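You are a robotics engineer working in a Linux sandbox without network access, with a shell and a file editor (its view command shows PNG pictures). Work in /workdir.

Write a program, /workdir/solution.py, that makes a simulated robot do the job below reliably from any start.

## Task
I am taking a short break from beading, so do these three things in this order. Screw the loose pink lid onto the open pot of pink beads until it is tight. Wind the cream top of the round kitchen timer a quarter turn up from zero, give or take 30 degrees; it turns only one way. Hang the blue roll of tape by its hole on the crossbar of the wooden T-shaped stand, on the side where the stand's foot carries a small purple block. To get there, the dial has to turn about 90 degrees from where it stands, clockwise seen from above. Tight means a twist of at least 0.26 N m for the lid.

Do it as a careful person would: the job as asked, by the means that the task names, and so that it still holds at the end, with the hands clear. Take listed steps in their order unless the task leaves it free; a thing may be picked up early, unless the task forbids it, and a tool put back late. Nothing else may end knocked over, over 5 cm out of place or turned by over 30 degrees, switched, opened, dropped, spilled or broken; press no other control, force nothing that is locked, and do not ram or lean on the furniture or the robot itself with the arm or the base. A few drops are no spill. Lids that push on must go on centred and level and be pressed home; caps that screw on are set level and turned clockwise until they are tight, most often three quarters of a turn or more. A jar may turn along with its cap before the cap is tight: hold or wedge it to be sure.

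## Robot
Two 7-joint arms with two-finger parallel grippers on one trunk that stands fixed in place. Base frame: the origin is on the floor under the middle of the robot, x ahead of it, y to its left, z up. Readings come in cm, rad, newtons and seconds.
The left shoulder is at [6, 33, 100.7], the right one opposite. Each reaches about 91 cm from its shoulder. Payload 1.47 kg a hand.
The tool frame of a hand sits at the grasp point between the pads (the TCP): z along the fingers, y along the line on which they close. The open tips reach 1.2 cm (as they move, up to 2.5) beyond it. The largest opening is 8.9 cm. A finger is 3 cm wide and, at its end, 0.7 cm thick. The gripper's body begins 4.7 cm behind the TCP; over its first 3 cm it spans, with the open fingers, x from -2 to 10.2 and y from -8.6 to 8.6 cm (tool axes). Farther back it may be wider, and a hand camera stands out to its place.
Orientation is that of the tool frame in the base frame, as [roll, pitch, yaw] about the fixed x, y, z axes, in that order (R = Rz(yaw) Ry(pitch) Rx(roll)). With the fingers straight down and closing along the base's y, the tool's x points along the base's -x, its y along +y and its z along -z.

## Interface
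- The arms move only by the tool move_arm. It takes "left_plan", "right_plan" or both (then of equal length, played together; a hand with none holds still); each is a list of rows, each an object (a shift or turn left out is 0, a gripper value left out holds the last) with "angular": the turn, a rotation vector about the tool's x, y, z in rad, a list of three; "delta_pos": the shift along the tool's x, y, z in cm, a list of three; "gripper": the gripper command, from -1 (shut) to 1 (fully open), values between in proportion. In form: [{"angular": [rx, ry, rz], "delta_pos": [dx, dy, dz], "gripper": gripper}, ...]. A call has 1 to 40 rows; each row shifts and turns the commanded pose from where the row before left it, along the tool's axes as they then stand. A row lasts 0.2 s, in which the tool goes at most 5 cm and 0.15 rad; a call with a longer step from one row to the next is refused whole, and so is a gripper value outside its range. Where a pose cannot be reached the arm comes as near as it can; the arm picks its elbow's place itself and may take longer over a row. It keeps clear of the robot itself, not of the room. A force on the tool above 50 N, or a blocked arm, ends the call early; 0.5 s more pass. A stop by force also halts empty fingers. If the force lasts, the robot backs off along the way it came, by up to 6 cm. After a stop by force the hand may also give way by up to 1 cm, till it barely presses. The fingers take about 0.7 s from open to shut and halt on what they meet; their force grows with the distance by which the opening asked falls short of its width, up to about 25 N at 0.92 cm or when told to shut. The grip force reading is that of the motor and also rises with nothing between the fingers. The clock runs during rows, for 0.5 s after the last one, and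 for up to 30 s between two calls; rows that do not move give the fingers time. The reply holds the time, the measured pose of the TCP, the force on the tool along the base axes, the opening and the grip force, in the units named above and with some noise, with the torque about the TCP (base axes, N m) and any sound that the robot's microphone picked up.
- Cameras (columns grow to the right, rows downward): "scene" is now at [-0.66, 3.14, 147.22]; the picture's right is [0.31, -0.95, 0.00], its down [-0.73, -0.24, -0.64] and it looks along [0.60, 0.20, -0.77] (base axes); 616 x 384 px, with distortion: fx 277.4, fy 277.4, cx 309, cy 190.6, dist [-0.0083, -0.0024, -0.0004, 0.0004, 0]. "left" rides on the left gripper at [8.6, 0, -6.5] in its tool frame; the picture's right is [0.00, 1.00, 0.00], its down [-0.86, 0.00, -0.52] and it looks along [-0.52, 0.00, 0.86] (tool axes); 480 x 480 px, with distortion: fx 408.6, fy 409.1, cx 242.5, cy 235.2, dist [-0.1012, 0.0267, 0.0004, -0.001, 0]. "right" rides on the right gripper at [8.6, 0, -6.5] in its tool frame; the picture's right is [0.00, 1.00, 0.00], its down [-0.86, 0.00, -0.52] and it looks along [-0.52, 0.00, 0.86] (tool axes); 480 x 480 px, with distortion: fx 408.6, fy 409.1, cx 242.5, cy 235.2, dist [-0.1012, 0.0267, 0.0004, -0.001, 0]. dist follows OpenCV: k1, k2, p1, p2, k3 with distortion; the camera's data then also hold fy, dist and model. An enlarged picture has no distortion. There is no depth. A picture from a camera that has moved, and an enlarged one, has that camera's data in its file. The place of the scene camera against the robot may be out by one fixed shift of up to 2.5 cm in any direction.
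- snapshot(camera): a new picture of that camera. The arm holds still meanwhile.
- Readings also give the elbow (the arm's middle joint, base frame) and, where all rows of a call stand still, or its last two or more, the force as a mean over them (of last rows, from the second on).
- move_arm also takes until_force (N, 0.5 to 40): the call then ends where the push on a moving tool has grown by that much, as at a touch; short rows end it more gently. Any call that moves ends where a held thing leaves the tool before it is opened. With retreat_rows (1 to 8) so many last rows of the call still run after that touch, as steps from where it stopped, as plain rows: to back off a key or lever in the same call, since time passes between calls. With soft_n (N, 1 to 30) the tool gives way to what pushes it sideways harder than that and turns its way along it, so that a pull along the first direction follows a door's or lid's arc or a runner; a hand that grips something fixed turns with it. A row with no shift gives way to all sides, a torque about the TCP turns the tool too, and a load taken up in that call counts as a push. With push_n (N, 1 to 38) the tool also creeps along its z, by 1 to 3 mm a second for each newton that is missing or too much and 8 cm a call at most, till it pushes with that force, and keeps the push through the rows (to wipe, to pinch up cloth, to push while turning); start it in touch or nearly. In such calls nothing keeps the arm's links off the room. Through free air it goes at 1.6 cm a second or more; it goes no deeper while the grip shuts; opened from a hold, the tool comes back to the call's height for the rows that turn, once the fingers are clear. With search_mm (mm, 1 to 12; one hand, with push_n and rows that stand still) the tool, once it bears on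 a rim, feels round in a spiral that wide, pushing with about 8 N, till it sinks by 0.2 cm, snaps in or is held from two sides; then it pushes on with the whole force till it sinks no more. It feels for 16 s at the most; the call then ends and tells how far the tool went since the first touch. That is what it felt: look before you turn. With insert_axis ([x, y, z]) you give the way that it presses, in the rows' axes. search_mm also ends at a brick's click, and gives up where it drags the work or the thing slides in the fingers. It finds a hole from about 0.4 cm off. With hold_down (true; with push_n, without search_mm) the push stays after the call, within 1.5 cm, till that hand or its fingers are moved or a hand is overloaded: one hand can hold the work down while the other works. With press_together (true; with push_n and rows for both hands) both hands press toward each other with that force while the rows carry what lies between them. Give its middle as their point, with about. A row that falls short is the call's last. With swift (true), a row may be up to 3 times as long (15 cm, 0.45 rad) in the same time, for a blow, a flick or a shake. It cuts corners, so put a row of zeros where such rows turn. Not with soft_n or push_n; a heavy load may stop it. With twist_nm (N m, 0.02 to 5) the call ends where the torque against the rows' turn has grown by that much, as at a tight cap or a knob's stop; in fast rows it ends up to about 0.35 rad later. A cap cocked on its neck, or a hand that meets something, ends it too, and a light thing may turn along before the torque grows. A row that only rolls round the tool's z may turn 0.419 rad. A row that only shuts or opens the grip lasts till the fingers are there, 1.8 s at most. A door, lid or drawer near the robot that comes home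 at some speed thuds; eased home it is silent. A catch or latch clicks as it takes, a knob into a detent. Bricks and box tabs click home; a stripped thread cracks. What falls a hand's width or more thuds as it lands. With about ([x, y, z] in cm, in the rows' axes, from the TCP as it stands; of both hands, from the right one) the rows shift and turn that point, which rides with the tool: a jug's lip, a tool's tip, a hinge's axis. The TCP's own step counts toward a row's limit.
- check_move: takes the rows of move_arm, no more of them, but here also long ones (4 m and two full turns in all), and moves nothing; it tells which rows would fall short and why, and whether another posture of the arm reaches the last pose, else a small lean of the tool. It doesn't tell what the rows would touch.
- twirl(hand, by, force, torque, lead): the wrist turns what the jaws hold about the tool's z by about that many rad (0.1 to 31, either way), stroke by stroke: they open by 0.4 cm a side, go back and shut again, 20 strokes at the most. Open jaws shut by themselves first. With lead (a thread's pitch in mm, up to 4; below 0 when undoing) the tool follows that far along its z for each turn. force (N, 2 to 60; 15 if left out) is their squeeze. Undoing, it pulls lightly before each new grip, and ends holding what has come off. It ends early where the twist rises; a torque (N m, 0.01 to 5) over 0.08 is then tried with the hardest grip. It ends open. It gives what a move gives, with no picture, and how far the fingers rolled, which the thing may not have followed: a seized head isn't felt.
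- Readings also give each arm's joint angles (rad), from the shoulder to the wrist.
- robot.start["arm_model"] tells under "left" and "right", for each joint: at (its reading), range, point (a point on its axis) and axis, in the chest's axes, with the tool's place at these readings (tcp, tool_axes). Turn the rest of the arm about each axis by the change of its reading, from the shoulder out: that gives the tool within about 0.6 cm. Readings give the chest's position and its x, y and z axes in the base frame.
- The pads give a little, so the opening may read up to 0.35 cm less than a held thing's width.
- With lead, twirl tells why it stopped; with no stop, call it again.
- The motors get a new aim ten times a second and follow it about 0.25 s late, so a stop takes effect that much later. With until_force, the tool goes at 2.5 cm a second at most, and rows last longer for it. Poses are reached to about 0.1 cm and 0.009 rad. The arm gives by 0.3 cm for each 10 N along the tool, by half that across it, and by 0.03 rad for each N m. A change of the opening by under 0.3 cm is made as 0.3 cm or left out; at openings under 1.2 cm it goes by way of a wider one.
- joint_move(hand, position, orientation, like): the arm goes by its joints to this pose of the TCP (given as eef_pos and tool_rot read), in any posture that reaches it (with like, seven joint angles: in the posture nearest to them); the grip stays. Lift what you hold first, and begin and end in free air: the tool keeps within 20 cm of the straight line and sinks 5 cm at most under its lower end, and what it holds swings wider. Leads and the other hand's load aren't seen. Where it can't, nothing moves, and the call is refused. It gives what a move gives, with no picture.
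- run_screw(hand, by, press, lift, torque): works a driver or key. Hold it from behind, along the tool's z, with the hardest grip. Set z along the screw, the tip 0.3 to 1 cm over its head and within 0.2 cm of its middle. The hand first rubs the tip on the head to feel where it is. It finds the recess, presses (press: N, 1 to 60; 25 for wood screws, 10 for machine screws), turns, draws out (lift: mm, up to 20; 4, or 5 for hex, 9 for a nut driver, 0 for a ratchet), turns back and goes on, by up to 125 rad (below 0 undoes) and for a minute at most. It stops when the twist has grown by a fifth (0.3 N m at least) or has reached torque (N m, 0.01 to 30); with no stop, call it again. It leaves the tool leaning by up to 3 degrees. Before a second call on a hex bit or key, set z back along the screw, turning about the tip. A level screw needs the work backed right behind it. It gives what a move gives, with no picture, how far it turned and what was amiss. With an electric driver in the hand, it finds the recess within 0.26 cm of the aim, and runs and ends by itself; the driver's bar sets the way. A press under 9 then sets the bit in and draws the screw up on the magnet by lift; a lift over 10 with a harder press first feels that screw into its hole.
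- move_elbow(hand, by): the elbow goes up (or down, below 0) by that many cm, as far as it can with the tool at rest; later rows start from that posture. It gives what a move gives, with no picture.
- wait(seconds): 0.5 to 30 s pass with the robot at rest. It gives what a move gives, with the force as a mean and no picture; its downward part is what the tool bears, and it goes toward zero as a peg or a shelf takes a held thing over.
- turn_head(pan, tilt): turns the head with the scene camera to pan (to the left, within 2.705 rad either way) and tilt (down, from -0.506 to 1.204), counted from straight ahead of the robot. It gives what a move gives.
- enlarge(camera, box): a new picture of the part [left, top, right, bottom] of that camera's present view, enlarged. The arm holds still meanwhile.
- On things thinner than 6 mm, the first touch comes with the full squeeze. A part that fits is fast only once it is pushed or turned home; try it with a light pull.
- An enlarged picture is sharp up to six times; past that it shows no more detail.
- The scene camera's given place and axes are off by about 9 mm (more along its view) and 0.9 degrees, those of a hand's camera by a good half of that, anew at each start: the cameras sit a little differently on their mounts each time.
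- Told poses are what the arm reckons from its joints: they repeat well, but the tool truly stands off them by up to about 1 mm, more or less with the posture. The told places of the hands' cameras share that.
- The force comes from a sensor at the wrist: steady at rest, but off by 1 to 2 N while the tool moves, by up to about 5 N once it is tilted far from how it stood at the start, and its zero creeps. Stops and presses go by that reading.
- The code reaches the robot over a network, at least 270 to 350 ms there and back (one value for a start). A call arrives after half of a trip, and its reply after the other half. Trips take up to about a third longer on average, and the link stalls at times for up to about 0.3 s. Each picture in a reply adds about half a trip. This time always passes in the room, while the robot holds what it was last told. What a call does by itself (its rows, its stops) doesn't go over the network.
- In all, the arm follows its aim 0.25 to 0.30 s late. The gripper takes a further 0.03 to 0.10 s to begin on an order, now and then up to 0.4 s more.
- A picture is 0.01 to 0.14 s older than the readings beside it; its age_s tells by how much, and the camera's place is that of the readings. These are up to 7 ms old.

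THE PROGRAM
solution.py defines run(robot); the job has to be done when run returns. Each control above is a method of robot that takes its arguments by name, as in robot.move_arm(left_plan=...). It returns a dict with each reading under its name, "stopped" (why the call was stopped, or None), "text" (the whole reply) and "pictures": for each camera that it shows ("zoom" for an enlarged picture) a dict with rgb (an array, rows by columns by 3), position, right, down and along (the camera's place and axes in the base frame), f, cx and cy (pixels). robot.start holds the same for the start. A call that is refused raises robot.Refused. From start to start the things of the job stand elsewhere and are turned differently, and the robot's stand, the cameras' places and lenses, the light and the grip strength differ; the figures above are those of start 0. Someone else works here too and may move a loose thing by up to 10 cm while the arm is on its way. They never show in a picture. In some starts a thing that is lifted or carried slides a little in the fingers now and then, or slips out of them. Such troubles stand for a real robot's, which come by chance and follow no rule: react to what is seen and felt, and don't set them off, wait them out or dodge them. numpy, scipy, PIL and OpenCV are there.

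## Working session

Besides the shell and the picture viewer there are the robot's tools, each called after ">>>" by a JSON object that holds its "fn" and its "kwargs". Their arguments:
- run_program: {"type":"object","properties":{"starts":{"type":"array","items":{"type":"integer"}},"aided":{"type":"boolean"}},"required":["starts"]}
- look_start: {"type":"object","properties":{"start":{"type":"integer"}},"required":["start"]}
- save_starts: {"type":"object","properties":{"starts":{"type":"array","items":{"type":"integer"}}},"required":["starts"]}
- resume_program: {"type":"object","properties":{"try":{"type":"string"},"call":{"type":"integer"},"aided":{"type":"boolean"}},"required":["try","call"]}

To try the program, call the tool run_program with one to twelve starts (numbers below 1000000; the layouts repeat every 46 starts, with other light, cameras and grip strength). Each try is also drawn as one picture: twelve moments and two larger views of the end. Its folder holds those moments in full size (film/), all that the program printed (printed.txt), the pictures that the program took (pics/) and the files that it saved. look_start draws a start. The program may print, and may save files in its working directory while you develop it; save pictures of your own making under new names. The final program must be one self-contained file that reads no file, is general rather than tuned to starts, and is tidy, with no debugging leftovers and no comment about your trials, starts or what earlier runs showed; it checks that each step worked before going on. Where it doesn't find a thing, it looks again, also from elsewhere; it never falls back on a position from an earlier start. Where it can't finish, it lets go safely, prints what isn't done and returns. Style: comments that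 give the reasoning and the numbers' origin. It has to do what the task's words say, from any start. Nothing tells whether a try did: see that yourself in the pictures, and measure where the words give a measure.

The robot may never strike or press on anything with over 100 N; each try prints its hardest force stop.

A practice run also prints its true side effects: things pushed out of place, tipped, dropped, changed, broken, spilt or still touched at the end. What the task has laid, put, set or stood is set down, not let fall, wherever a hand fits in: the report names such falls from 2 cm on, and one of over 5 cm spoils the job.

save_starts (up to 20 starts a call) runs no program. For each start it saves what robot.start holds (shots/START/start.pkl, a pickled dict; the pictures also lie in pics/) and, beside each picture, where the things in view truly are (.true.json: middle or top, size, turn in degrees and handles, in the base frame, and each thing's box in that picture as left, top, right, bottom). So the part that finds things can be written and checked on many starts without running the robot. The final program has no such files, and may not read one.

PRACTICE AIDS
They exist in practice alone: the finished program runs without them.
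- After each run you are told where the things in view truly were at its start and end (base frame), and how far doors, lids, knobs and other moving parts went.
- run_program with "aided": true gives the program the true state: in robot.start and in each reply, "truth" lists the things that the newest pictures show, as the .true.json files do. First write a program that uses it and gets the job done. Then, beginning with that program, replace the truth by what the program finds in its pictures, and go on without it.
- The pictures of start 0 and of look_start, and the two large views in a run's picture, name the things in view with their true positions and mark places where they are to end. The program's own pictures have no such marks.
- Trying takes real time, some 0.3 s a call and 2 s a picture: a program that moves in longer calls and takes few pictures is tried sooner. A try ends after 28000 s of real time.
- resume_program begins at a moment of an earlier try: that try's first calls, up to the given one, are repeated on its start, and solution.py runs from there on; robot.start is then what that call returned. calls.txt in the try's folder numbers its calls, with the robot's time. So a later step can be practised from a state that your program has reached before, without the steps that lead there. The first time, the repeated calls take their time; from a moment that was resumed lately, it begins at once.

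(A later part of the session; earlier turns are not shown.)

>>> {"fn": "run_program", "kwargs": {"starts": [506,507,508,509,510,511,512,513,514,515,516,517]}}

```text
start 506: the program ran to its end; ended at 319 s after 188 calls; force stops 0; side effects: none; picture: runs/055_start506/film.png
truly, at the start (base frame, cm): pink bead pot middle [56.8, -11.0, 78.0], turned -99.0 degrees; dial middle [78.0, -23.6, 79.8], turned to 0.0 degrees (shut 0.0, open 355.0); masking tape middle [55.3, 37.9, 76.2], turned 43.0 degrees; stand's bar top [70.7, 18.2, 92.8], turned -126.0 degrees; lid middle [58.0, -20.0, 75.6], turned -90.0 degrees
truly, at the end (base frame, cm): pink bead pot middle [56.6, -10.9, 78.0], turned -93.0 degrees; dial middle [78.0, -23.3, 79.8], turned to 92.1 degrees (shut 0.0, open 355.0); masking tape middle [70.3, 17.6, 89.0], turned -10.0 degrees; stand's bar top [70.7, 18.1, 92.8], turned -126.0 degrees
truly, parts that move: dial turns from 0 (shut) to 355 (open) degrees: 0 at the start, 0 to 101.7 on the way, 92.1 at the end; tool drawer slides from 0 (shut) to 280 (open) mm: 0 at the start, 0 to 0 on the way, 0 at the end; band drawer slides from 0 (shut) to 280 (open) mm: 0 at the start, 0 to 0 on the way, 0 at the end; kitchen scale tare button slides from 0 (shut) to 2 (open) mm: -0 at the start, -0 to -0 on the way, -0 at the end; band box lid turns from 0 (shut) to 115 (open) degrees: 115 at the start, 115 to 115 on the way, 115 at the end
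The lid is tight: it bore 0.39 N m.
All is done.

start 507: the program ran to its end; ended at 358 s after 211 calls; force stops 0; side effects: none; picture: runs/055_start507/film.png
truly, at the start (base frame, cm): pink bead pot middle [67.0, -12.1, 78.0], turned 79.0 degrees; dial middle [57.1, 0.8, 79.8], turned to 0.0 degrees (shut 0.0, open 355.0); masking tape middle [54.9, 47.1, 76.2], turned -153.0 degrees; stand's bar top [74.6, 25.9, 92.8], turned 81.0 degrees; kitchen timer middle [57.1, 0.8, 76.7], turned 107.0 degrees; bracelet stand middle [73.8, 21.0, 85.1], turned 81.0 degrees; loom base middle [72.6, 24.0, 76.8], turned 81.0 degrees
truly, at the end (base frame, cm): pink bead pot middle [67.4, -12.0, 78.0], turned 81.0 degrees; dial middle [56.9, 0.8, 79.8], turned to 94.7 degrees (shut 0.0, open 355.0); masking tape middle [74.7, 26.4, 89.0], turned -173.0 degrees; stand's bar top [74.6, 25.9, 92.8], turned 81.0 degrees
truly, parts that move: dial turns from 0 (shut) to 355 (open) degrees: 0 at the start, 0 to 103 on the way, 94.7 at the end; tool drawer slides from 0 (shut) to 280 (open) mm: 0 at the start, 0 to 0 on the way, 0 at the end; kitchen scale tare button slides from 0 (shut) to 2 (open) mm: -0 at the start, -0 to -0 on the way, -0 at the end; band drawer slides from 0 (shut) to 280 (open) mm: 0 at the start, 0 to 0 on the way, 0 at the end
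The lid is tight: it bore 0.42 N m.
All is done.

start 508: the program ran to its end; ended at 354 s after 214 calls; force stops 0; side effects: none; picture: runs/055_start508/film.png
truly, at the start (base frame, cm): pink bead pot middle [37.5, -14.1, 78.0], turned -94.0 degrees; dial middle [68.7, -19.5, 79.8], turned to 0.0 degrees (shut 0.0, open 355.0); masking tape middle [37.9, 28.6, 76.2], turned -170.0 degrees; stand's bar top [52.4, 10.3, 92.8], turned 135.0 degrees; bracelet stand middle [56.0, 6.8, 85.1], turned 135.0 degrees; loom base middle [52.8, 7.6, 76.8], turned 135.0 degrees; loose blue loom band middle [49.4, -32.1, 75.1]; lid middle [55.0, 29.5, 77.8], turned -90.0 degrees; loose blue loom band middle [51.5, -30.0, 75.1]; loose blue loom band middle [51.8, -31.9, 75.2]; lid middle [33.0, -40.0, 75.6], turned -90.0 degrees; C-clip middle [54.7, 22.9, 75.1], turned -27.0 degrees; loose blue loom band middle [49.9, -36.0, 75.1]; C-clip middle [56.3, 20.5, 75.1], turned -46.0 degrees; loose blue loom band middle [53.1, -32.9, 75.1]; loose blue loom band middle [52.5, -33.8, 75.1]
truly, at the end (base frame, cm): pink bead pot middle [37.8, -14.0, 78.0], turned -87.0 degrees; dial middle [68.9, -19.4, 79.8], turned to 96.9 degrees (shut 0.0, open 355.0); masking tape middle [52.1, 10.7, 89.0], turned -150.0 degrees; stand's bar top [52.5, 10.3, 92.8], turned 135.0 degrees
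truly, parts that move: dial turns from 0 (shut) to 355 (open) degrees: 0 at the start, 0 to 104.3 on the way, 96.9 at the end; kitchen scale tare button slides from 0 (shut) to 2 (open) mm: -0 at the start, -0 to -0 on the way, -0 at the end; tool drawer slides from 0 (shut) to 280 (open) mm: 0 at the start, 0 to 0 on the way, 0 at the end; band drawer slides from 0 (shut) to 280 (open) mm: 0 at the start, 0 to 0 on the way, 0 at the end
The lid is tight: it bore 0.40 N m.
All is done.

start 509: the program ran to its end; ended at 393 s after 218 calls; force stops 0; side effects: none; picture: runs/055_start509/film.png
truly, at the start (base frame, cm): pink bead pot middle [43.9, -10.0, 78.0], turned 113.0 degrees; dial middle [70.1, -11.7, 79.8], turned to 0.0 degrees (shut 0.0, open 355.0); masking tape middle [33.9, 32.2, 76.2], turned -3.0 degrees; stand's bar top [37.2, 1.7, 92.8], turned -128.0 degrees; bracelet stand middle [40.3, 5.7, 85.1], turned -128.0 degrees; loom base middle [39.9, 2.4, 76.8], turned -128.0 degrees; lid middle [33.0, -30.0, 75.6], turned -90.0 degrees; loose blue loom band middle [49.4, -22.1, 75.1]; loose blue loom band middle [49.9, -26.0, 75.1]; loose blue loom band middle [51.5, -20.0, 75.1]; loose blue loom band middle [51.8, -21.9, 75.2]; loose blue loom band middle [52.5, -23.8, 75.1]; loose blue loom band middle [51.7, -26.1, 75.1]; loose blue loom band middle [53.1, -22.9, 75.1]; loom hook middle [58.8, -4.2, 75.3], turned 48.0 degrees; loose pink loom band middle [58.1, -19.7, 75.1]
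truly, at the end (base frame, cm): pink bead pot middle [43.7, -10.3, 78.0], turned 120.0 degrees; dial middle [70.0, -11.8, 79.8], turned to 88.8 degrees (shut 0.0, open 355.0); masking tape middle [37.0, 1.4, 89.0], turned -22.0 degrees; stand's bar top [37.3, 1.7, 92.8], turned -126.0 degrees; kitchen scale tare button middle [51.4, 59.5, 76.9], slid to -0.0 (shut 0.0, open 0.2)
truly, parts that move: dial turns from 0 (shut) to 355 (open) degrees: 0 at the start, 0 to 99.2 on the way, 88.8 at the end; kitchen scale tare button slides from 0 (shut) to 2 (open) mm: -0 at the start, -0 to -0 on the way, -0 at the end; tool drawer slides from 0 (shut) to 280 (open) mm: 0 at the start, 0 to 0 on the way, 0 at the end; band drawer slides from 0 (shut) to 280 (open) mm: 0 at the start, 0 to 0 on the way, 0 at the end; band box lid turns from 0 (shut) to 115 (open) degrees: 115 at the start, 115 to 115 on the way, 115 at the end
The lid is tight: it bore 0.41 N m.
All is done.

start 510: the program ran to its end; ended at 500 s after 278 calls; force stops 0; side effects: none; picture: runs/055_start510/film.png
truly, at the start (base frame, cm): pink bead pot middle [65.4, -32.9, 78.0], turned 115.0 degrees; dial middle [67.4, -6.2, 79.8], turned to 0.0 degrees (shut 0.0, open 355.0); masking tape middle [60.8, 35.7, 76.2], turned 17.0 degrees; stand's bar top [73.7, 14.0, 92.8], turned -149.0 degrees; kitchen timer middle [67.4, -6.2, 76.7], turned 43.0 degrees; bracelet stand middle [78.0, 16.6, 85.1], turned -149.0 degrees; loom base middle [76.4, 13.7, 76.8], turned -149.0 degrees
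truly, at the end (base frame, cm): pink bead pot middle [65.4, -32.7, 78.0], turned 120.0 degrees; dial middle [67.2, -6.1, 79.8], turned to 80.8 degrees (shut 0.0, open 355.0); masking tape middle [74.9, 13.7, 89.0], turned 106.0 degrees; stand's bar top [75.3, 14.0, 92.8], turned -149.0 degrees
truly, parts that move: dial turns from 0 (shut) to 355 (open) degrees: 0 at the start, 0 to 101.7 on the way, 80.8 at the end; tool drawer slides from 0 (shut) to 280 (open) mm: 0 at the start, 0 to 0 on the way, 0 at the end; band drawer slides from 0 (shut) to 280 (open) mm: 0 at the start, 0 to 0 on the way, 0 at the end; kitchen scale tare button slides from 0 (shut) to 2 (open) mm: -0 at the start, -0 to -0 on the way, -0 at the end
The lid is tight: it bore 0.39 N m.
While trying to hang up the tape: it slipped from the fingers.
While trying to hang up the tape: it slipped from the fingers.
All is done.

start 511: the program ran to its end; ended at 351 s after 187 calls; force stops 0; side effects: none; picture: runs/055_start511/film.png
truly, at the start (base frame, cm): pink bead pot middle [57.1, -2.0, 78.0], turned 99.0 degrees; dial middle [65.1, -32.4, 79.8], turned to 0.0 degrees (shut 0.0, open 355.0); masking tape middle [61.3, 33.2, 76.2], turned -2.0 degrees; stand's bar top [70.3, 18.5, 92.8], turned 58.0 degrees; bracelet stand middle [67.6, 14.3, 85.1], turned 58.0 degrees; lid middle [58.0, -30.0, 75.6], turned -90.0 degrees; loom base middle [67.7, 17.6, 76.8], turned 58.0 degrees
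truly, at the end (base frame, cm): pink bead pot middle [56.6, -2.6, 78.0], turned 89.0 degrees; dial middle [65.2, -32.7, 79.8], turned to 95.2 degrees (shut 0.0, open 355.0); masking tape middle [70.6, 19.1, 89.0], turned -17.0 degrees; stand's bar top [70.3, 18.5, 92.8], turned 58.0 degrees
truly, parts that move: dial turns from 0 (shut) to 355 (open) degrees: 0 at the start, 0 to 102.6 on the way, 95.2 at the end; tool drawer slides from 0 (shut) to 280 (open) mm: 0 at the start, 0 to 0 on the way, 0 at the end; kitchen scale tare button slides from 0 (shut) to 2 (open) mm: -0 at the start, -0 to -0 on the way, -0 at the end; band drawer slides from 0 (shut) to 280 (open) mm: 0 at the start, 0 to 0 on the way, 0 at the end
The lid is tight: it bore 0.41 N m.
All is done.

start 512: the program ran to its end; ended at 448 s after 241 calls; force stops 0; side effects: none; picture: runs/055_start512/film.png
truly, at the start (base frame, cm): pink bead pot middle [77.8, -30.8, 78.0], turned 106.0 degrees; dial middle [58.3, -10.7, 79.8], turned to 0.0 degrees (shut 0.0, open 355.0); masking tape middle [53.1, 29.0, 76.2], turned 91.0 degrees; kitchen timer middle [58.3, -10.7, 76.7], turned -169.0 degrees; loom base middle [76.2, 13.7, 76.8], turned 173.0 degrees; bracelet stand middle [79.2, 15.0, 85.1], turned 173.0 degrees
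truly, at the end (base frame, cm): pink bead pot middle [78.0, -30.8, 78.0], turned 95.0 degrees; dial middle [58.3, -10.6, 79.8], turned to 85.1 degrees (shut 0.0, open 355.0); masking tape middle [73.6, 15.7, 89.0], turned 64.0 degrees; stand's bar top [74.2, 15.6, 92.8], turned 173.0 degrees
truly, parts that move: dial turns from 0 (shut) to 355 (open) degrees: 0 at the start, 0 to 100.6 on the way, 85.1 at the end; tool drawer slides from 0 (shut) to 280 (open) mm: 0 at the start, 0 to 0 on the way, 0 at the end; band drawer slides from 0 (shut) to 280 (open) mm: 0 at the start, 0 to 0 on the way, 0 at the end; kitchen scale tare button slides from 0 (shut) to 2 (open) mm: -0 at the start, -0 to -0 on the way, -0 at the end
The lid is tight: it bore 0.42 N m.
While trying to hang up the tape: it slipped from the fingers.
All is done.

start 513: the program ran to its end; ended at 334 s after 185 calls; force stops 0; side effects: none; picture: runs/055_start513/film.png
truly, at the start (base frame, cm): pink bead pot middle [54.7, -14.2, 78.0], turned -120.0 degrees; dial middle [72.0, -9.7, 79.8], turned to 0.0 degrees (shut 0.0, open 355.0); masking tape middle [59.1, 27.7, 76.2], turned -68.0 degrees; stand's bar top [65.5, 5.2, 92.8], turned -36.0 degrees; lid middle [53.0, -25.0, 75.6], turned -90.0 degrees; bracelet stand middle [61.4, 8.1, 85.1], turned -36.0 degrees; loom base middle [64.7, 7.8, 76.8], turned -36.0 degrees; loose blue loom band middle [69.9, -21.0, 75.1]; loose blue loom band middle [69.4, -17.2, 75.1]
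truly, at the end (base frame, cm): pink bead pot middle [55.4, -14.9, 78.0], turned -111.0 degrees; dial middle [72.2, -9.7, 79.8], turned to 96.3 degrees (shut 0.0, open 355.0); masking tape middle [66.2, 4.6, 89.0], turned -151.0 degrees; stand's bar top [65.5, 5.2, 92.8], turned -36.0 degrees
truly, parts that move: dial turns from 0 (shut) to 355 (open) degrees: 0 at the start, 0 to 104.2 on the way, 96.3 at the end; tool drawer slides from 0 (shut) to 280 (open) mm: 0 at the start, 0 to 0 on the way, 0 at the end; kitchen scale tare button slides from 0 (shut) to 2 (open) mm: -0 at the start, -0 to -0 on the way, -0 at the end; band drawer slides from 0 (shut) to 280 (open) mm: 0 at the start, 0 to 0 on the way, 0 at the end
The lid is tight: it bore 0.39 N m.
All is done.

start 514: the program ran to its end; ended at 348 s after 195 calls; force stops 0; side effects: none; picture: runs/055_start514/film.png
truly, at the start (base frame, cm): pink bead pot middle [54.7, -32.9, 78.0], turned -160.0 degrees; dial middle [67.8, -26.3, 79.8], turned to 0.0 degrees (shut 0.0, open 355.0); masking tape middle [59.6, 44.5, 76.2], turned -146.0 degrees; stand's bar top [58.6, 11.5, 92.8], turned -168.0 degrees; lid middle [58.0, -25.0, 75.6], turned -90.0 degrees; bracelet stand middle [63.5, 12.5, 85.1], turned -168.0 degrees; loom base middle [61.1, 10.3, 76.8], turned -168.0 degrees; kitchen timer middle [67.8, -26.3, 76.7], turned 112.0 degrees
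truly, at the end (base frame, cm): pink bead pot middle [54.2, -32.9, 78.0], turned -165.0 degrees; dial middle [67.6, -26.4, 79.8], turned to 86.9 degrees (shut 0.0, open 355.0); masking tape middle [58.2, 11.4, 88.9], turned 106.0 degrees; stand's bar top [58.6, 11.5, 92.8], turned -168.0 degrees
truly, parts that move: dial turns from 0 (shut) to 355 (open) degrees: 0 at the start, 0 to 99.6 on the way, 86.9 at the end; tool drawer slides from 0 (shut) to 280 (open) mm: 0 at the start, 0 to 0 on the way, 0 at the end; kitchen scale tare button slides from 0 (shut) to 2 (open) mm: -0 at the start, -0 to -0 on the way, -0 at the end; band drawer slides from 0 (shut) to 280 (open) mm: 0 at the start, 0 to 0 on the way, 0 at the end
The lid is tight: it bore 0.38 N m.
All is done.

start 515: the program ran to its end; ended at 333 s after 192 calls; force stops 0; side effects: none; picture: runs/055_start515/film.png
truly, at the start (base frame, cm): pink bead pot middle [62.3, -23.2, 78.0], turned 136.0 degrees; dial middle [57.4, -5.7, 79.8], turned to 0.0 degrees (shut 0.0, open 355.0); masking tape middle [50.4, 37.1, 76.2], turned 60.0 degrees; stand's bar top [55.1, 14.0, 92.8], turned 120.0 degrees; lid middle [53.0, -25.0, 75.6], turned -90.0 degrees; kitchen timer middle [57.4, -5.7, 76.7], turned -30.0 degrees; bracelet stand middle [57.6, 9.7, 85.1], turned 120.0 degrees; loom base middle [54.8, 11.3, 76.8], turned 120.0 degrees; loose blue loom band middle [69.4, -17.2, 75.1]; loose blue loom band middle [69.9, -21.0, 75.1]; loose blue loom band middle [71.5, -15.0, 75.1]; loose blue loom band middle [71.8, -16.9, 75.2]; loose blue loom band middle [71.7, -21.1, 75.1]; loose blue loom band middle [72.5, -18.8, 75.1]; loose blue loom band middle [73.1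, -17.9, 75.1]; tool drawer middle [59.2, -23.0, 65.1], slid to 0.0 (shut 0.0, open 28.0)
truly, at the end (base frame, cm): pink bead pot middle [62.3, -23.0, 78.0], turned 148.0 degrees; dial middle [57.6, -5.4, 79.8], turned to 90.9 degrees (shut 0.0, open 355.0); masking tape middle [54.8, 14.6, 89.0], turned 16.0 degrees; stand's bar top [55.1, 14.1, 92.8], turned 119.0 degrees
truly, parts that move: dial turns from 0 (shut) to 355 (open) degrees: 0 at the start, 0 to 99.1 on the way, 90.9 at the end; tool drawer slides from 0 (shut) to 280 (open) mm: 0 at the start, 0 to 0 on the way, 0 at the end; kitchen scale tare button slides from 0 (shut) to 2 (open) mm: -0 at the start, -0 to -0 on the way, -0 at the end; band drawer slides from 0 (shut) to 280 (open) mm: 0 at the start, 0 to 0 on the way, 0 at the end; band box lid turns from 0 (shut) to 115 (open) degrees: 115 at the start, 115 to 115 on the way, 115 at the end
The lid is tight: it bore 0.45 N m.
All is done.

start 516: the program ran to its end; ended at 316 s after 186 calls; force stops 0; side effects: none; picture: runs/055_start516/film.png
truly, at the start (base frame, cm): pink bead pot middle [48.1, -4.1, 78.0], turned -180.0 degrees; dial middle [59.3, -10.9, 79.8], turned to 0.0 degrees (shut 0.0, open 355.0); masking tape middle [64.9, 24.3, 76.2], turned 55.0 degrees; stand's bar top [73.7, 4.9, 92.8], turned -9.0 degrees; lid middle [58.0, -30.0, 75.6], turned -90.0 degrees; kitchen timer middle [59.3, -10.9, 76.7], turned 75.0 degrees; bracelet stand middle [68.8, 5.7, 85.1], turned -9.0 degrees
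truly, at the end (base frame, cm): pink bead pot middle [47.9, -4.1, 78.0], turned -170.0 degrees; dial middle [59.1, -10.9, 79.8], turned to 91.2 degrees (shut 0.0, open 355.0); masking tape middle [74.3, 4.8, 89.0], turned -138.0 degrees; stand's bar top [73.7, 4.9, 92.8], turned -9.0 degrees
truly, parts that move: dial turns from 0 (shut) to 355 (open) degrees: 0 at the start, 0 to 101.7 on the way, 91.2 at the end; tool drawer slides from 0 (shut) to 280 (open) mm: 0 at the start, 0 to 0 on the way, 0 at the end; band drawer slides from 0 (shut) to 280 (open) mm: 0 at the start, 0 to 0 on the way, 0 at the end
The lid is tight: it bore 0.48 N m.
All is done.

start 517: the program ran to its end; ended at 384 s after 211 calls; force stops 0; side effects: none; picture: runs/055_start517/film.png
truly, at the start (base frame, cm): pink bead pot middle [63.5, -38.8, 78.0], turned -52.0 degrees; dial middle [59.4, -15.8, 79.8], turned to 0.0 degrees (shut 0.0, open 355.0); masking tape middle [60.7, 32.2, 76.2], turned -5.0 degrees; kitchen timer middle [59.4, -15.8, 76.7], turned 34.0 degrees; lid middle [58.0, -30.0, 75.6], turned -90.0 degrees
truly, at the end (base frame, cm): pink bead pot middle [63.4, -39.0, 78.0], turned -51.0 degrees; dial middle [59.3, -15.9, 79.8], turned to 86.8 degrees (shut 0.0, open 355.0); masking tape middle [77.5, 19.6, 89.0], turned 25.0 degrees; stand's bar top [77.7, 18.7, 92.8], turned 101.0 degrees
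truly, parts that move: dial turns from 0 (shut) to 355 (open) degrees: 0 at the start, 0 to 99.3 on the way, 86.8 at the end; tool drawer slides from 0 (shut) to 280 (open) mm: 0 at the start, 0 to 0 on the way, 0 at the end; kitchen scale tare button slides from 0 (shut) to 2 (open) mm: -0 at the start, -0 to -0 on the way, -0 at the end; band drawer slides from 0 (shut) to 280 (open) mm: 0 at the start, 0 to 0 on the way, 0 at the end
The lid is tight: it bore 0.42 N m.
All is done.
```

View /workdir/runs/055_start510/film.png

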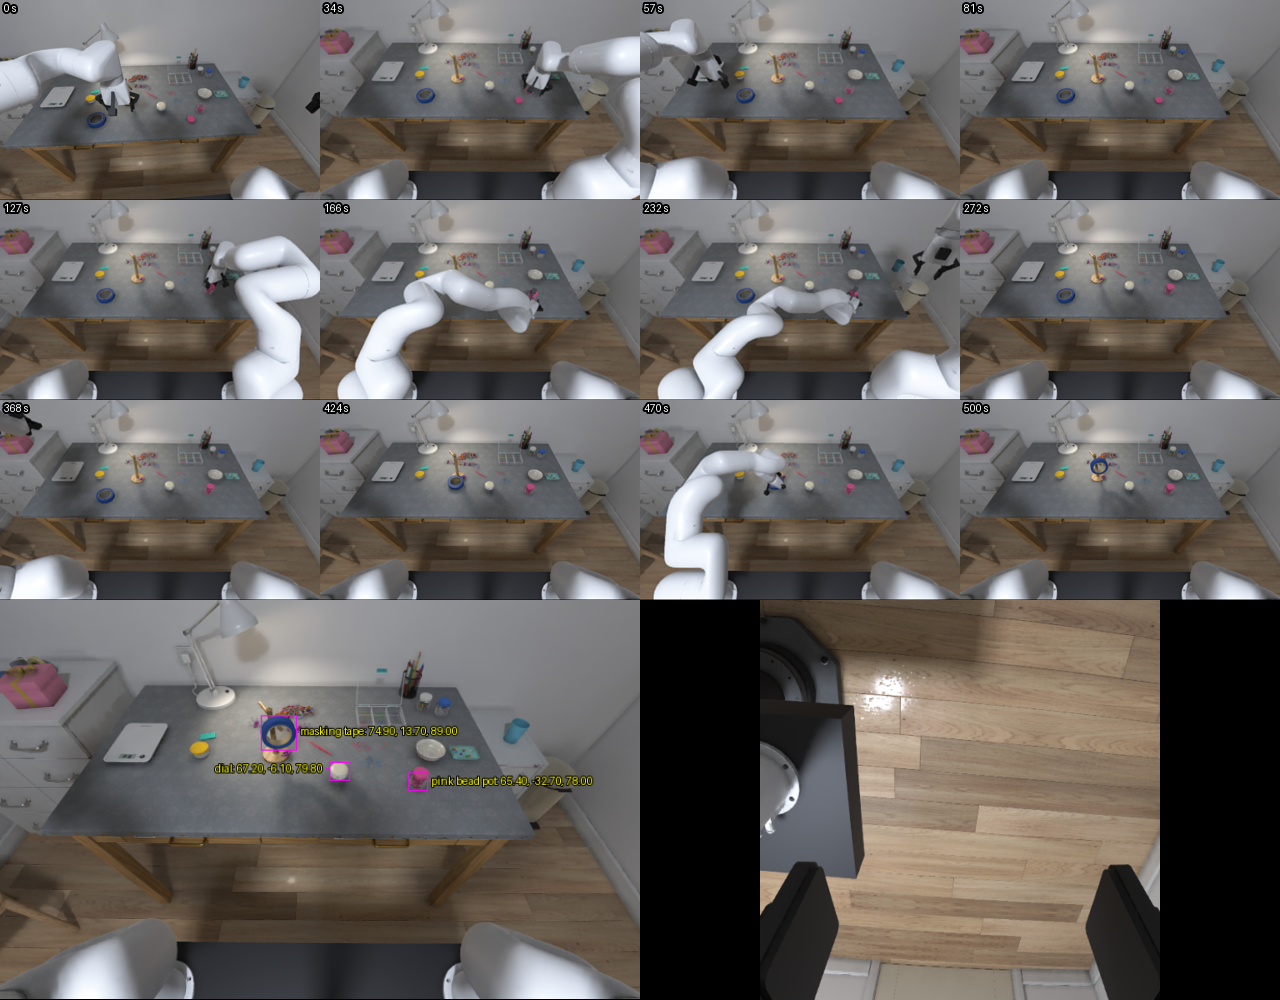

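>>> {"fn": "run_program", "kwargs": {"starts": [518,519,520,521,522,523,524,525,526,527,528,529]}}

```text
start 518: the program ran to its end; ended at 322 s after 184 calls; force stops 0; side effects: none; picture: runs/056_start518/film.png
truly, at the start (base frame, cm): pink bead pot middle [53.8, -4.1, 78.0], turned 89.0 degrees; dial middle [58.1, -16.8, 79.8], turned to 0.0 degrees (shut 0.0, open 355.0); masking tape middle [56.2, 44.4, 76.2], turned 150.0 degrees; stand's bar top [78.4, 14.8, 92.8], turned -34.0 degrees; kitchen timer middle [58.1, -16.8, 76.7], turned -136.0 degrees; lid middle [53.0, -30.0, 75.6], turned -90.0 degrees; loose blue loom band middle [69.4, -22.2, 75.1]; loose blue loom band middle [71.5, -20.0, 75.1]; loose blue loom band middle [69.9, -26.0, 75.1]; bracelet stand middle [74.3, 17.6, 85.1], turned -34.0 degrees; loose blue loom band middle [71.8, -21.9, 75.2]; loose blue loom band middle [72.5, -23.8, 75.1]; loose blue loom band middle [71.7, -26.1, 75.1]; loose blue loom band middle [73.1, -22.9, 75.1]; tool drawer middle [59.2, -28.0, 65.1], slid to 0.0 (shut 0.0, open 28.0)
truly, at the end (base frame, cm): pink bead pot middle [53.9, -3.2, 78.0], turned 93.0 degrees; dial middle [58.1, -16.7, 79.8], turned to 93.7 degrees (shut 0.0, open 355.0); masking tape middle [78.8, 14.5, 89.1], turned 83.0 degrees; stand's bar top [78.4, 14.7, 92.8], turned -34.0 degrees
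truly, parts that move: dial turns from 0 (shut) to 355 (open) degrees: 0 at the start, 0 to 102 on the way, 93.7 at the end; tool drawer slides from 0 (shut) to 280 (open) mm: 0 at the start, 0 to 0 on the way, 0 at the end; kitchen scale tare button slides from 0 (shut) to 2 (open) mm: -0 at the start, -0 to -0 on the way, -0 at the end; band drawer slides from 0 (shut) to 280 (open) mm: 0 at the start, 0 to 0 on the way, 0 at the end
The lid is tight: it bore 0.42 N m.
All is done.

start 519: the program ran to its end; ended at 384 s after 241 calls; force stops 0; side effects: none; picture: runs/056_start519/film.png
truly, at the start (base frame, cm): pink bead pot middle [66.0, -11.5, 78.0], turned -101.0 degrees; dial middle [81.9, -33.8, 79.8], turned to 0.0 degrees (shut 0.0, open 355.0); masking tape middle [56.8, 23.4, 76.2], turned 65.0 degrees; stand's bar top [79.5, 8.8, 92.8], turned 4.0 degrees; lid middle [63.0, -30.0, 75.6], turned -90.0 degrees; kitchen timer middle [81.9, -33.8, 76.7], turned -48.0 degrees; loose blue loom band middle [79.9, -26.0, 75.1]; loose blue loom band middle [79.4, -22.1, 75.1]; loose blue loom band middle [81.7, -26.1, 75.1]; loose blue loom band middle [81.8, -21.9, 75.2]; loose blue loom band middle [82.5, -23.8, 75.1]; loose blue loom band middle [81.5, -20.0, 75.1]; loose blue loom band middle [83.1, -22.9, 75.1]; tool drawer middle [69.2, -28.0, 65.1], slid to 0.0 (shut 0.0, open 28.0); sorting bowl middle [85.0, -45.0, 76.9], turned -90.0 degrees; loose pink loom band middle [87.9, -22.9, 75.1]
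truly, at the end (base frame, cm): pink bead pot middle [66.2, -11.8, 78.0], turned -104.0 degrees; dial middle [81.9, -33.9, 79.8], turned to 92.5 degrees (shut 0.0, open 355.0); masking tape middle [79.6, 8.8, 89.0], turned 71.0 degrees; stand's bar top [79.5, 8.8, 92.8], turned 4.0 degrees
truly, parts that move: dial turns from 0 (shut) to 355 (open) degrees: 0 at the start, 0 to 100.7 on the way, 92.5 at the end; tool drawer slides from 0 (shut) to 280 (open) mm: 0 at the start, 0 to 0 on the way, 0 at the end; band drawer slides from 0 (shut) to 280 (open) mm: 0 at the start, 0 to 0 on the way, 0 at the end
The lid is tight: it bore 0.40 N m.
All is done.

start 520: the program ran to its end; ended at 354 s after 236 calls; force stops 0; side effects: none; picture: runs/056_start520/film.png
truly, at the start (base frame, cm): pink bead pot middle [53.2, -11.6, 78.0], turned -41.0 degrees; dial middle [75.6, 12.9, 79.8], turned to 0.0 degrees (shut 0.0, open 355.0); masking tape middle [45.5, 16.5, 76.2], turned 8.0 degrees; stand's bar top [58.9, 17.6, 92.8], turned 86.0 degrees; bracelet stand middle [58.6, 12.6, 85.1], turned 86.0 degrees; loom base middle [57.1, 15.5, 76.8], turned 86.0 degrees; lid middle [53.0, -25.0, 75.6], turned -90.0 degrees
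truly, at the end (base frame, cm): pink bead pot middle [53.5, -11.8, 78.0], turned -38.0 degrees; dial middle [75.7, 13.4, 79.8], turned to 90.4 degrees (shut 0.0, open 355.0); masking tape middle [58.9, 18.2, 89.0], turned 11.0 degrees; stand's bar top [59.0, 17.6, 92.8], turned 86.0 degrees
truly, parts that move: dial turns from 0 (shut) to 355 (open) degrees: 0 at the start, 0 to 100 on the way, 90.4 at the end; tool drawer slides from 0 (shut) to 280 (open) mm: 0 at the start, 0 to 0 on the way, 0 at the end; band drawer slides from 0 (shut) to 280 (open) mm: 0 at the start, 0 to 0 on the way, 0 at the end
The lid is tight: it bore 0.46 N m.
All is done.

start 521: the program ran to its end; ended at 322 s after 188 calls; force stops 0; side effects: none; picture: runs/056_start521/film.png
truly, at the start (base frame, cm): pink bead pot middle [65.7, -23.5, 78.0], turned 149.0 degrees; dial middle [65.5, 6.5, 79.8], turned to 0.0 degrees (shut 0.0, open 355.0); masking tape middle [48.1, 25.1, 76.2], turned 21.0 degrees; stand's bar top [75.4, 26.9, 92.8], turned 95.0 degrees; orange pony bead middle [74.4, -50.2, 75.7], turned -38.0 degrees; kitchen timer middle [65.5, 6.5, 76.7], turned -73.0 degrees; green pony bead middle [74.1, -49.1, 75.7], turned -58.0 degrees
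truly, at the end (base frame, cm): pink bead pot middle [66.0, -23.5, 78.0], turned 156.0 degrees; dial middle [65.4, 6.4, 79.8], turned to 93.4 degrees (shut 0.0, open 355.0); masking tape middle [75.4, 27.5, 89.0], turned 20.0 degrees; stand's bar top [75.4, 26.9, 92.8], turned 95.0 degrees
truly, parts that move: dial turns from 0 (shut) to 355 (open) degrees: 0 at the start, 0 to 101.2 on the way, 93.4 at the end; tool drawer slides from 0 (shut) to 280 (open) mm: 0 at the start, 0 to 0 on the way, 0 at the end; band drawer slides from 0 (shut) to 280 (open) mm: 0 at the start, 0 to 0 on the way, 0 at the end; band box lid turns from 0 (shut) to 115 (open) degrees: 115 at the start, 115 to 115 on the way, 115 at the end
The lid is tight: it bore 0.46 N m.
All is done.

start 522: the program ran to its end; ended at 839 s after 544 calls; force stops 0; side effects: masking tape on the floor; picture: runs/056_start522/film.png
truly, at the start (base frame, cm): pink bead pot middle [54.4, -13.3, 78.0], turned -159.0 degrees; dial middle [59.7, 1.9, 79.8], turned to 0.0 degrees (shut 0.0, open 355.0); masking tape middle [67.3, 29.9, 76.2], turned 109.0 degrees; stand's bar top [82.5, 20.0, 92.8], turned -84.0 degrees; kitchen timer middle [59.7, 1.9, 76.7], turned -44.0 degrees; lid middle [63.0, -25.0, 75.6], turned -90.0 degrees
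truly, at the end (base frame, cm): pink bead pot middle [54.1, -13.6, 78.0], turned -163.0 degrees; dial middle [59.4, 2.1, 79.8], turned to 75.3 degrees (shut 0.0, open 355.0); masking tape middle [20.8, 103.6, 1.2], turned -84.0 degrees; stand's bar top [82.5, 20.0, 92.8], turned -84.0 degrees
truly, parts that move: dial turns from 0 (shut) to 355 (open) degrees: 0 at the start, 0 to 102.2 on the way, 75.3 at the end; tool drawer slides from 0 (shut) to 280 (open) mm: 0 at the start, 0 to 0 on the way, 0 at the end; band drawer slides from 0 (shut) to 280 (open) mm: 0 at the start, 0 to 0 on the way, 0 at the end
The lid is tight: it bore 0.38 N m.
While trying to hang up the tape: the tape is not on the bar.
While trying to hang up the tape: can't find the tape.
While trying to hang up the tape: can't find the tape.
While trying to hang up the tape: can't find the tape.
While trying to hang up the tape: can't find the tape.
While trying to hang up the tape: can't find the tape.
While trying to hang up the tape: can't find the tape.
While trying to hang up the tape: can't find the tape.
Not done: hang up the tape.

start 523: the program ran to its end; ended at 311 s after 186 calls; force stops 0; side effects: none; picture: runs/056_start523/film.png
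truly, at the start (base frame, cm): pink bead pot middle [58.0, 8.4, 78.0], turned 143.0 degrees; dial middle [75.9, -30.0, 79.8], turned to 0.0 degrees (shut 0.0, open 355.0); masking tape middle [67.3, 39.6, 76.2], turned 56.0 degrees; stand's bar top [74.4, 22.2, 92.8], turned 141.0 degrees; lid middle [58.0, -25.0, 75.6], turned -90.0 degrees
truly, at the end (base frame, cm): pink bead pot middle [58.1, 8.3, 78.0], turned 153.0 degrees; dial middle [75.8, -29.9, 79.8], turned to 95.0 degrees (shut 0.0, open 355.0); masking tape middle [74.2, 22.4, 89.0], turned 42.0 degrees; stand's bar top [74.4, 22.2, 92.8], turned 141.0 degrees
truly, parts that move: dial turns from 0 (shut) to 355 (open) degrees: 0 at the start, 0 to 101.7 on the way, 95 at the end; tool drawer slides from 0 (shut) to 280 (open) mm: 0 at the start, 0 to 0 on the way, 0 at the end; kitchen scale tare button slides from 0 (shut) to 2 (open) mm: -0 at the start, -0 to -0 on the way, -0 at the end; band drawer slides from 0 (shut) to 280 (open) mm: 0 at the start, 0 to 0 on the way, 0 at the end
The lid is tight: it bore 0.38 N m.
All is done.

start 524: the program ran to its end; ended at 371 s after 216 calls; force stops 0; side effects: none; picture: runs/056_start524/film.png
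truly, at the start (base frame, cm): pink bead pot middle [66.3, -18.2, 78.0], turned 89.0 degrees; dial middle [58.0, -1.8, 79.8], turned to 0.0 degrees (shut 0.0, open 355.0); masking tape middle [66.2, 43.1, 76.2], turned 158.0 degrees; stand's bar top [76.5, 22.2, 92.8], turned 79.0 degrees; kitchen timer middle [58.0, -1.8, 76.7], turned 28.0 degrees; bracelet stand middle [75.6, 17.3, 85.1], turned 79.0 degrees; loom base middle [74.5, 20.4, 76.8], turned 79.0 degrees
truly, at the end (base frame, cm): pink bead pot middle [66.6, -18.2, 78.0], turned 88.0 degrees; dial middle [57.9, -1.6, 79.8], turned to 89.8 degrees (shut 0.0, open 355.0); masking tape middle [76.6, 22.6, 89.0], turned -174.0 degrees; stand's bar top [76.5, 22.2, 92.8], turned 79.0 degrees
truly, parts that move: dial turns from 0 (shut) to 355 (open) degrees: 0 at the start, 0 to 101.7 on the way, 89.8 at the end; tool drawer slides from 0 (shut) to 280 (open) mm: 0 at the start, 0 to 0 on the way, 0 at the end; kitchen scale tare button slides from 0 (shut) to 2 (open) mm: -0 at the start, -0 to -0 on the way, -0 at the end; band drawer slides from 0 (shut) to 280 (open) mm: 0 at the start, 0 to 0 on the way, 0 at the end
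The lid is tight: it bore 0.43 N m.
All is done.

start 525: the program ran to its end; ended at 391 s after 221 calls; force stops 0; side effects: none; picture: runs/056_start525/film.png
truly, at the start (base frame, cm): pink bead pot middle [56.5, -38.7, 78.0], turned -18.0 degrees; dial middle [77.7, -26.4, 79.8], turned to 0.0 degrees (shut 0.0, open 355.0); masking tape middle [52.0, 26.2, 76.2], turned 168.0 degrees; stand's bar top [58.4, 2.8, 92.8], turned 88.0 degrees; bracelet stand middle [58.2, -2.2, 85.1], turned 88.0 degrees; loom base middle [56.6, 0.7, 76.8], turned 88.0 degrees; lid middle [58.0, -25.0, 75.6], turned -90.0 degrees
truly, at the end (base frame, cm): pink bead pot middle [57.0, -38.8, 78.0], turned -14.0 degrees; dial middle [77.9, -26.3, 79.8], turned to 93.7 degrees (shut 0.0, open 355.0); masking tape middle [58.4, 3.4, 89.0], turned 170.0 degrees; stand's bar top [58.4, 2.8, 92.8], turned 88.0 degrees
truly, parts that move: dial turns from 0 (shut) to 355 (open) degrees: 0 at the start, 0 to 103.7 on the way, 93.7 at the end; tool drawer slides from 0 (shut) to 280 (open) mm: 0 at the start, 0 to 0 on the way, 0 at the end; band drawer slides from 0 (shut) to 280 (open) mm: 0 at the start, 0 to 0 on the way, 0 at the end
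The lid is tight: it bore 0.47 N m.
All is done.

start 526: the program ran to its end; ended at 393 s after 227 calls; force stops 0; side effects: none; picture: runs/056_start526/film.png
truly, at the start (base frame, cm): pink bead pot middle [66.1, 2.4, 78.0], turned 22.0 degrees; dial middle [64.1, 15.5, 79.8], turned to 0.0 degrees (shut 0.0, open 355.0); masking tape middle [63.7, 42.2, 76.2], turned -144.0 degrees; stand's bar top [81.8, 25.2, 92.8], turned 66.0 degrees; lid middle [58.0, -25.0, 75.6], turned -90.0 degrees; loose blue loom band middle [74.4, -17.2, 75.1]; kitchen timer middle [64.1, 15.5, 76.7], turned -87.0 degrees; loose blue loom band middle [74.9, -21.0, 75.1]; loose blue loom band middle [76.5, -15.0, 75.1]; loose blue loom band middle [76.8, -16.9, 75.2]; loose blue loom band middle [76.7, -21.1, 75.1]; loose blue loom band middle [77.5, -18.8, 75.1]; loose blue loom band middle [78.1, -17.9, 75.1]; tool drawer middle [64.2, -23.0, 65.1], slid to 0.0 (shut 0.0, open 28.0)
truly, at the end (base frame, cm): pink bead pot middle [65.9, 2.2, 78.0], turned 29.0 degrees; dial middle [64.4, 15.6, 79.8], turned to 89.5 degrees (shut 0.0, open 355.0); masking tape middle [82.1, 25.8, 89.0], turned 16.0 degrees; stand's bar top [81.8, 25.2, 92.8], turned 67.0 degrees
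truly, parts that move: dial turns from 0 (shut) to 355 (open) degrees: 0 at the start, 0 to 99 on the way, 89.5 at the end; tool drawer slides from 0 (shut) to 280 (open) mm: 0 at the start, 0 to 0 on the way, 0 at the end; kitchen scale tare button slides from 0 (shut) to 2 (open) mm: -0 at the start, -0 to -0 on the way, -0 at the end; band drawer slides from 0 (shut) to 280 (open) mm: 0 at the start, 0 to 0 on the way, 0 at the end
The lid is tight: it bore 0.46 N m.
All is done.

start 527: the program ran to its end; ended at 394 s after 221 calls; force stops 0; side effects: none; picture: runs/056_start527/film.png
truly, at the start (base frame, cm): pink bead pot middle [62.0, -35.5, 78.0], turned -88.0 degrees; dial middle [54.5, -2.7, 79.8], turned to 0.0 degrees (shut 0.0, open 355.0); masking tape middle [50.2, 31.2, 76.2], turned 0.0 degrees; stand's bar top [65.6, 29.0, 92.8], turned 170.0 degrees; kitchen timer middle [54.5, -2.7, 76.7], turned -83.0 degrees
truly, at the end (base frame, cm): pink bead pot middle [62.0, -36.2, 78.0], turned -86.0 degrees; dial middle [54.3, -2.6, 79.8], turned to 91.0 degrees (shut 0.0, open 355.0); masking tape middle [65.3, 29.1, 89.0], turned 66.0 degrees; stand's bar top [65.6, 29.0, 92.8], turned 169.0 degrees
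truly, parts that move: dial turns from 0 (shut) to 355 (open) degrees: 0 at the start, 0 to 101.5 on the way, 91 at the end; tool drawer slides from 0 (shut) to 280 (open) mm: 0 at the start, 0 to 0 on the way, 0 at the end; band drawer slides from 0 (shut) to 280 (open) mm: 0 at the start, 0 to 0 on the way, 0 at the end; kitchen scale tare button slides from 0 (shut) to 2 (open) mm: -0 at the start, -0 to -0 on the way, -0 at the end
The lid is tight: it bore 0.40 N m.
All is done.

start 528: the program ran to its end; ended at 421 s after 240 calls; force stops 0; side effects: none; picture: runs/056_start528/film.png
truly, at the start (base frame, cm): pink bead pot middle [63.8, -15.9, 78.0], turned 150.0 degrees; dial middle [58.5, 4.5, 79.8], turned to 0.0 degrees (shut 0.0, open 355.0); masking tape middle [63.8, 47.7, 76.2], turned 87.0 degrees; kitchen timer middle [58.5, 4.5, 76.7], turned -60.0 degrees; orange pony bead middle [74.4, -50.2, 75.7], turned -38.0 degrees; green pony bead middle [74.1, -49.1, 75.7], turned -58.0 degrees; white pony bead middle [77.2, -51.6, 75.7], turned -43.0 degrees; purple pony bead middle [75.2, -47.3, 75.7], turned -66.0 degrees; bracelet stand middle [72.2, 23.4, 85.1], turned 55.0 degrees; bead tray middle [76.0, -48.5, 75.5], turned -90.0 degrees; red pony bead middle [77.1, -48.8, 75.7], turned -79.0 degrees; blue pony bead middle [76.4, -45.8, 75.7], turned -52.0 degrees; yellow pony bead middle [78.1, -46.2, 75.7], turned -59.0 degrees; pink pony bead middle [77.7, -45.2, 75.7], turned -73.0 degrees; loom base middle [72.5, 26.7, 76.8], turned 55.0 degrees
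truly, at the end (base frame, cm): pink bead pot middle [63.8, -16.3, 78.0], turned 150.0 degrees; dial middle [58.6, 4.6, 79.8], turned to 88.9 degrees (shut 0.0, open 355.0); masking tape middle [75.5, 28.2, 89.1], turned 173.0 degrees; stand's bar top [75.0, 27.5, 92.8], turned 56.0 degrees
truly, parts that move: dial turns from 0 (shut) to 355 (open) degrees: 0 at the start, 0 to 101.8 on the way, 88.9 at the end; tool drawer slides from 0 (shut) to 280 (open) mm: 0 at the start, 0 to 0 on the way, 0 at the end; kitchen scale tare button slides from 0 (shut) to 2 (open) mm: -0 at the start, -0 to -0 on the way, -0 at the end; band drawer slides from 0 (shut) to 280 (open) mm: 0 at the start, 0 to 0 on the way, 0 at the end; band box lid turns from 0 (shut) to 115 (open) degrees: 115 at the start, 115 to 115 on the way, 115 at the end
The lid is tight: it bore 0.39 N m.
While trying to hang up the tape: the fingers shut at 0.0 cm, not on the tape.
All is done.

start 529: the program ran to its end; ended at 383 s after 221 calls; force stops 0; side effects: none; picture: runs/056_start529/film.png
truly, at the start (base frame, cm): pink bead pot middle [69.4, -18.3, 78.0], turned 145.0 degrees; dial middle [56.7, -0.7, 79.8], turned to 0.0 degrees (shut 0.0, open 355.0); masking tape middle [58.8, 42.1, 76.2], turned 128.0 degrees; kitchen timer middle [56.7, -0.7, 76.7], turned 101.0 degrees
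truly, at the end (base frame, cm): pink bead pot middle [69.7, -18.4, 78.0], turned 149.0 degrees; dial middle [56.6, -0.7, 79.8], turned to 84.3 degrees (shut 0.0, open 355.0); masking tape middle [76.7, 22.4, 89.0], turned 24.0 degrees; stand's bar top [76.8, 22.1, 92.8], turned 105.0 degrees
truly, parts that move: dial turns from 0 (shut) to 355 (open) degrees: 0 at the start, 0 to 96.8 on the way, 84.3 at the end; tool drawer slides from 0 (shut) to 280 (open) mm: 0 at the start, 0 to 0 on the way, 0 at the end; kitchen scale tare button slides from 0 (shut) to 2 (open) mm: -0 at the start, -0 to -0 on the way, -0 at the end; band drawer slides from 0 (shut) to 280 (open) mm: 0 at the start, 0 to 0 on the way, 0 at the end; band box lid turns from 0 (shut) to 115 (open) degrees: 115 at the start, 115 to 115 on the way, 115 at the end
The lid is tight: it bore 0.44 N m.
All is done.
```

```bash
cd /workdir; md5sum solution.py; ls runs/056_start522; cat runs/056_start522/printed.txt; cat runs/056_start522/calls.txt | tail -80
```

```text
b24d81de644c16c3d43e1235d48489a5  solution.py
calls.txt
film
film.png
pics
printed.txt
solution.py
The lid is tight: it bore 0.38 N m.
While trying to hang up the tape: the tape is not on the bar.
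While trying to hang up the tape: can't find the tape.
While trying to hang up the tape: can't find the tape.
While trying to hang up the tape: can't find the tape.
While trying to hang up the tape: can't find the tape.
While trying to hang up the tape: can't find the tape.
While trying to hang up the tape: can't find the tape.
While trying to hang up the tape: can't find the tape.
Not done: hang up the tape.
465 724.1 s enlarge
466 725.5 s enlarge
467 727.0 s enlarge
468 728.4 s enlarge
469 729.8 s enlarge
470 732.7 s joint_move
471 733.1 s snapshot
472 733.8 s enlarge
473 735.2 s enlarge
474 736.4 s enlarge
475 737.7 s enlarge
476 739.0 s enlarge
477 742.0 s joint_move
478 744.7 s joint_move
479 745.0 s snapshot
480 745.7 s enlarge
481 747.0 s enlarge
482 748.2 s enlarge
483 749.5 s enlarge
484 750.8 s enlarge
485 754.4 s joint_move
486 756.3 s joint_move
487 756.6 s snapshot
488 757.4 s enlarge
489 758.9 s enlarge
490 760.2 s enlarge
491 761.6 s enlarge
492 763.1 s enlarge
493 766.9 s joint_move
494 768.8 s joint_move
495 769.1 s snapshot
496 769.8 s enlarge
497 771.3 s enlarge
498 772.7 s enlarge
499 774.2 s enlarge
500 775.6 s enlarge
501 778.6 s joint_move
502 779.0 s snapshot
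503 779.5 s enlarge
504 780.2 s snapshot
505 781.1 s enlarge
506 781.9 s enlarge
507 782.6 s enlarge
508 783.7 s enlarge
509 785.2 s enlarge
510 786.7 s enlarge
511 788.2 s enlarge
512 789.7 s enlarge
513 792.7 s joint_move
514 793.1 s snapshot
515 793.8 s enlarge
516 795.4 s enlarge
517 796.7 s enlarge
518 798.3 s enlarge
519 799.7 s enlarge
520 802.6 s joint_move
521 804.7 s joint_move
522 805.1 s snapshot
523 805.8 s enlarge
524 807.0 s enlarge
525 808.3 s enlarge
526 809.6 s enlarge
527 810.8 s enlarge
528 813.6 s joint_move
529 816.3 s joint_move
530 816.7 s snapshot
531 817.4 s enlarge
532 818.9 s enlarge
533 820.3 s enlarge
534 821.8 s enlarge
535 823.3 s enlarge
536 827.1 s joint_move
537 829.1 s joint_move
538 829.4 s snapshot
539 830.1 s enlarge
540 831.5 s enlarge
541 832.9 s enlarge
542 834.3 s enlarge
543 835.8 s enlarge
544 838.8 s joint_move
```

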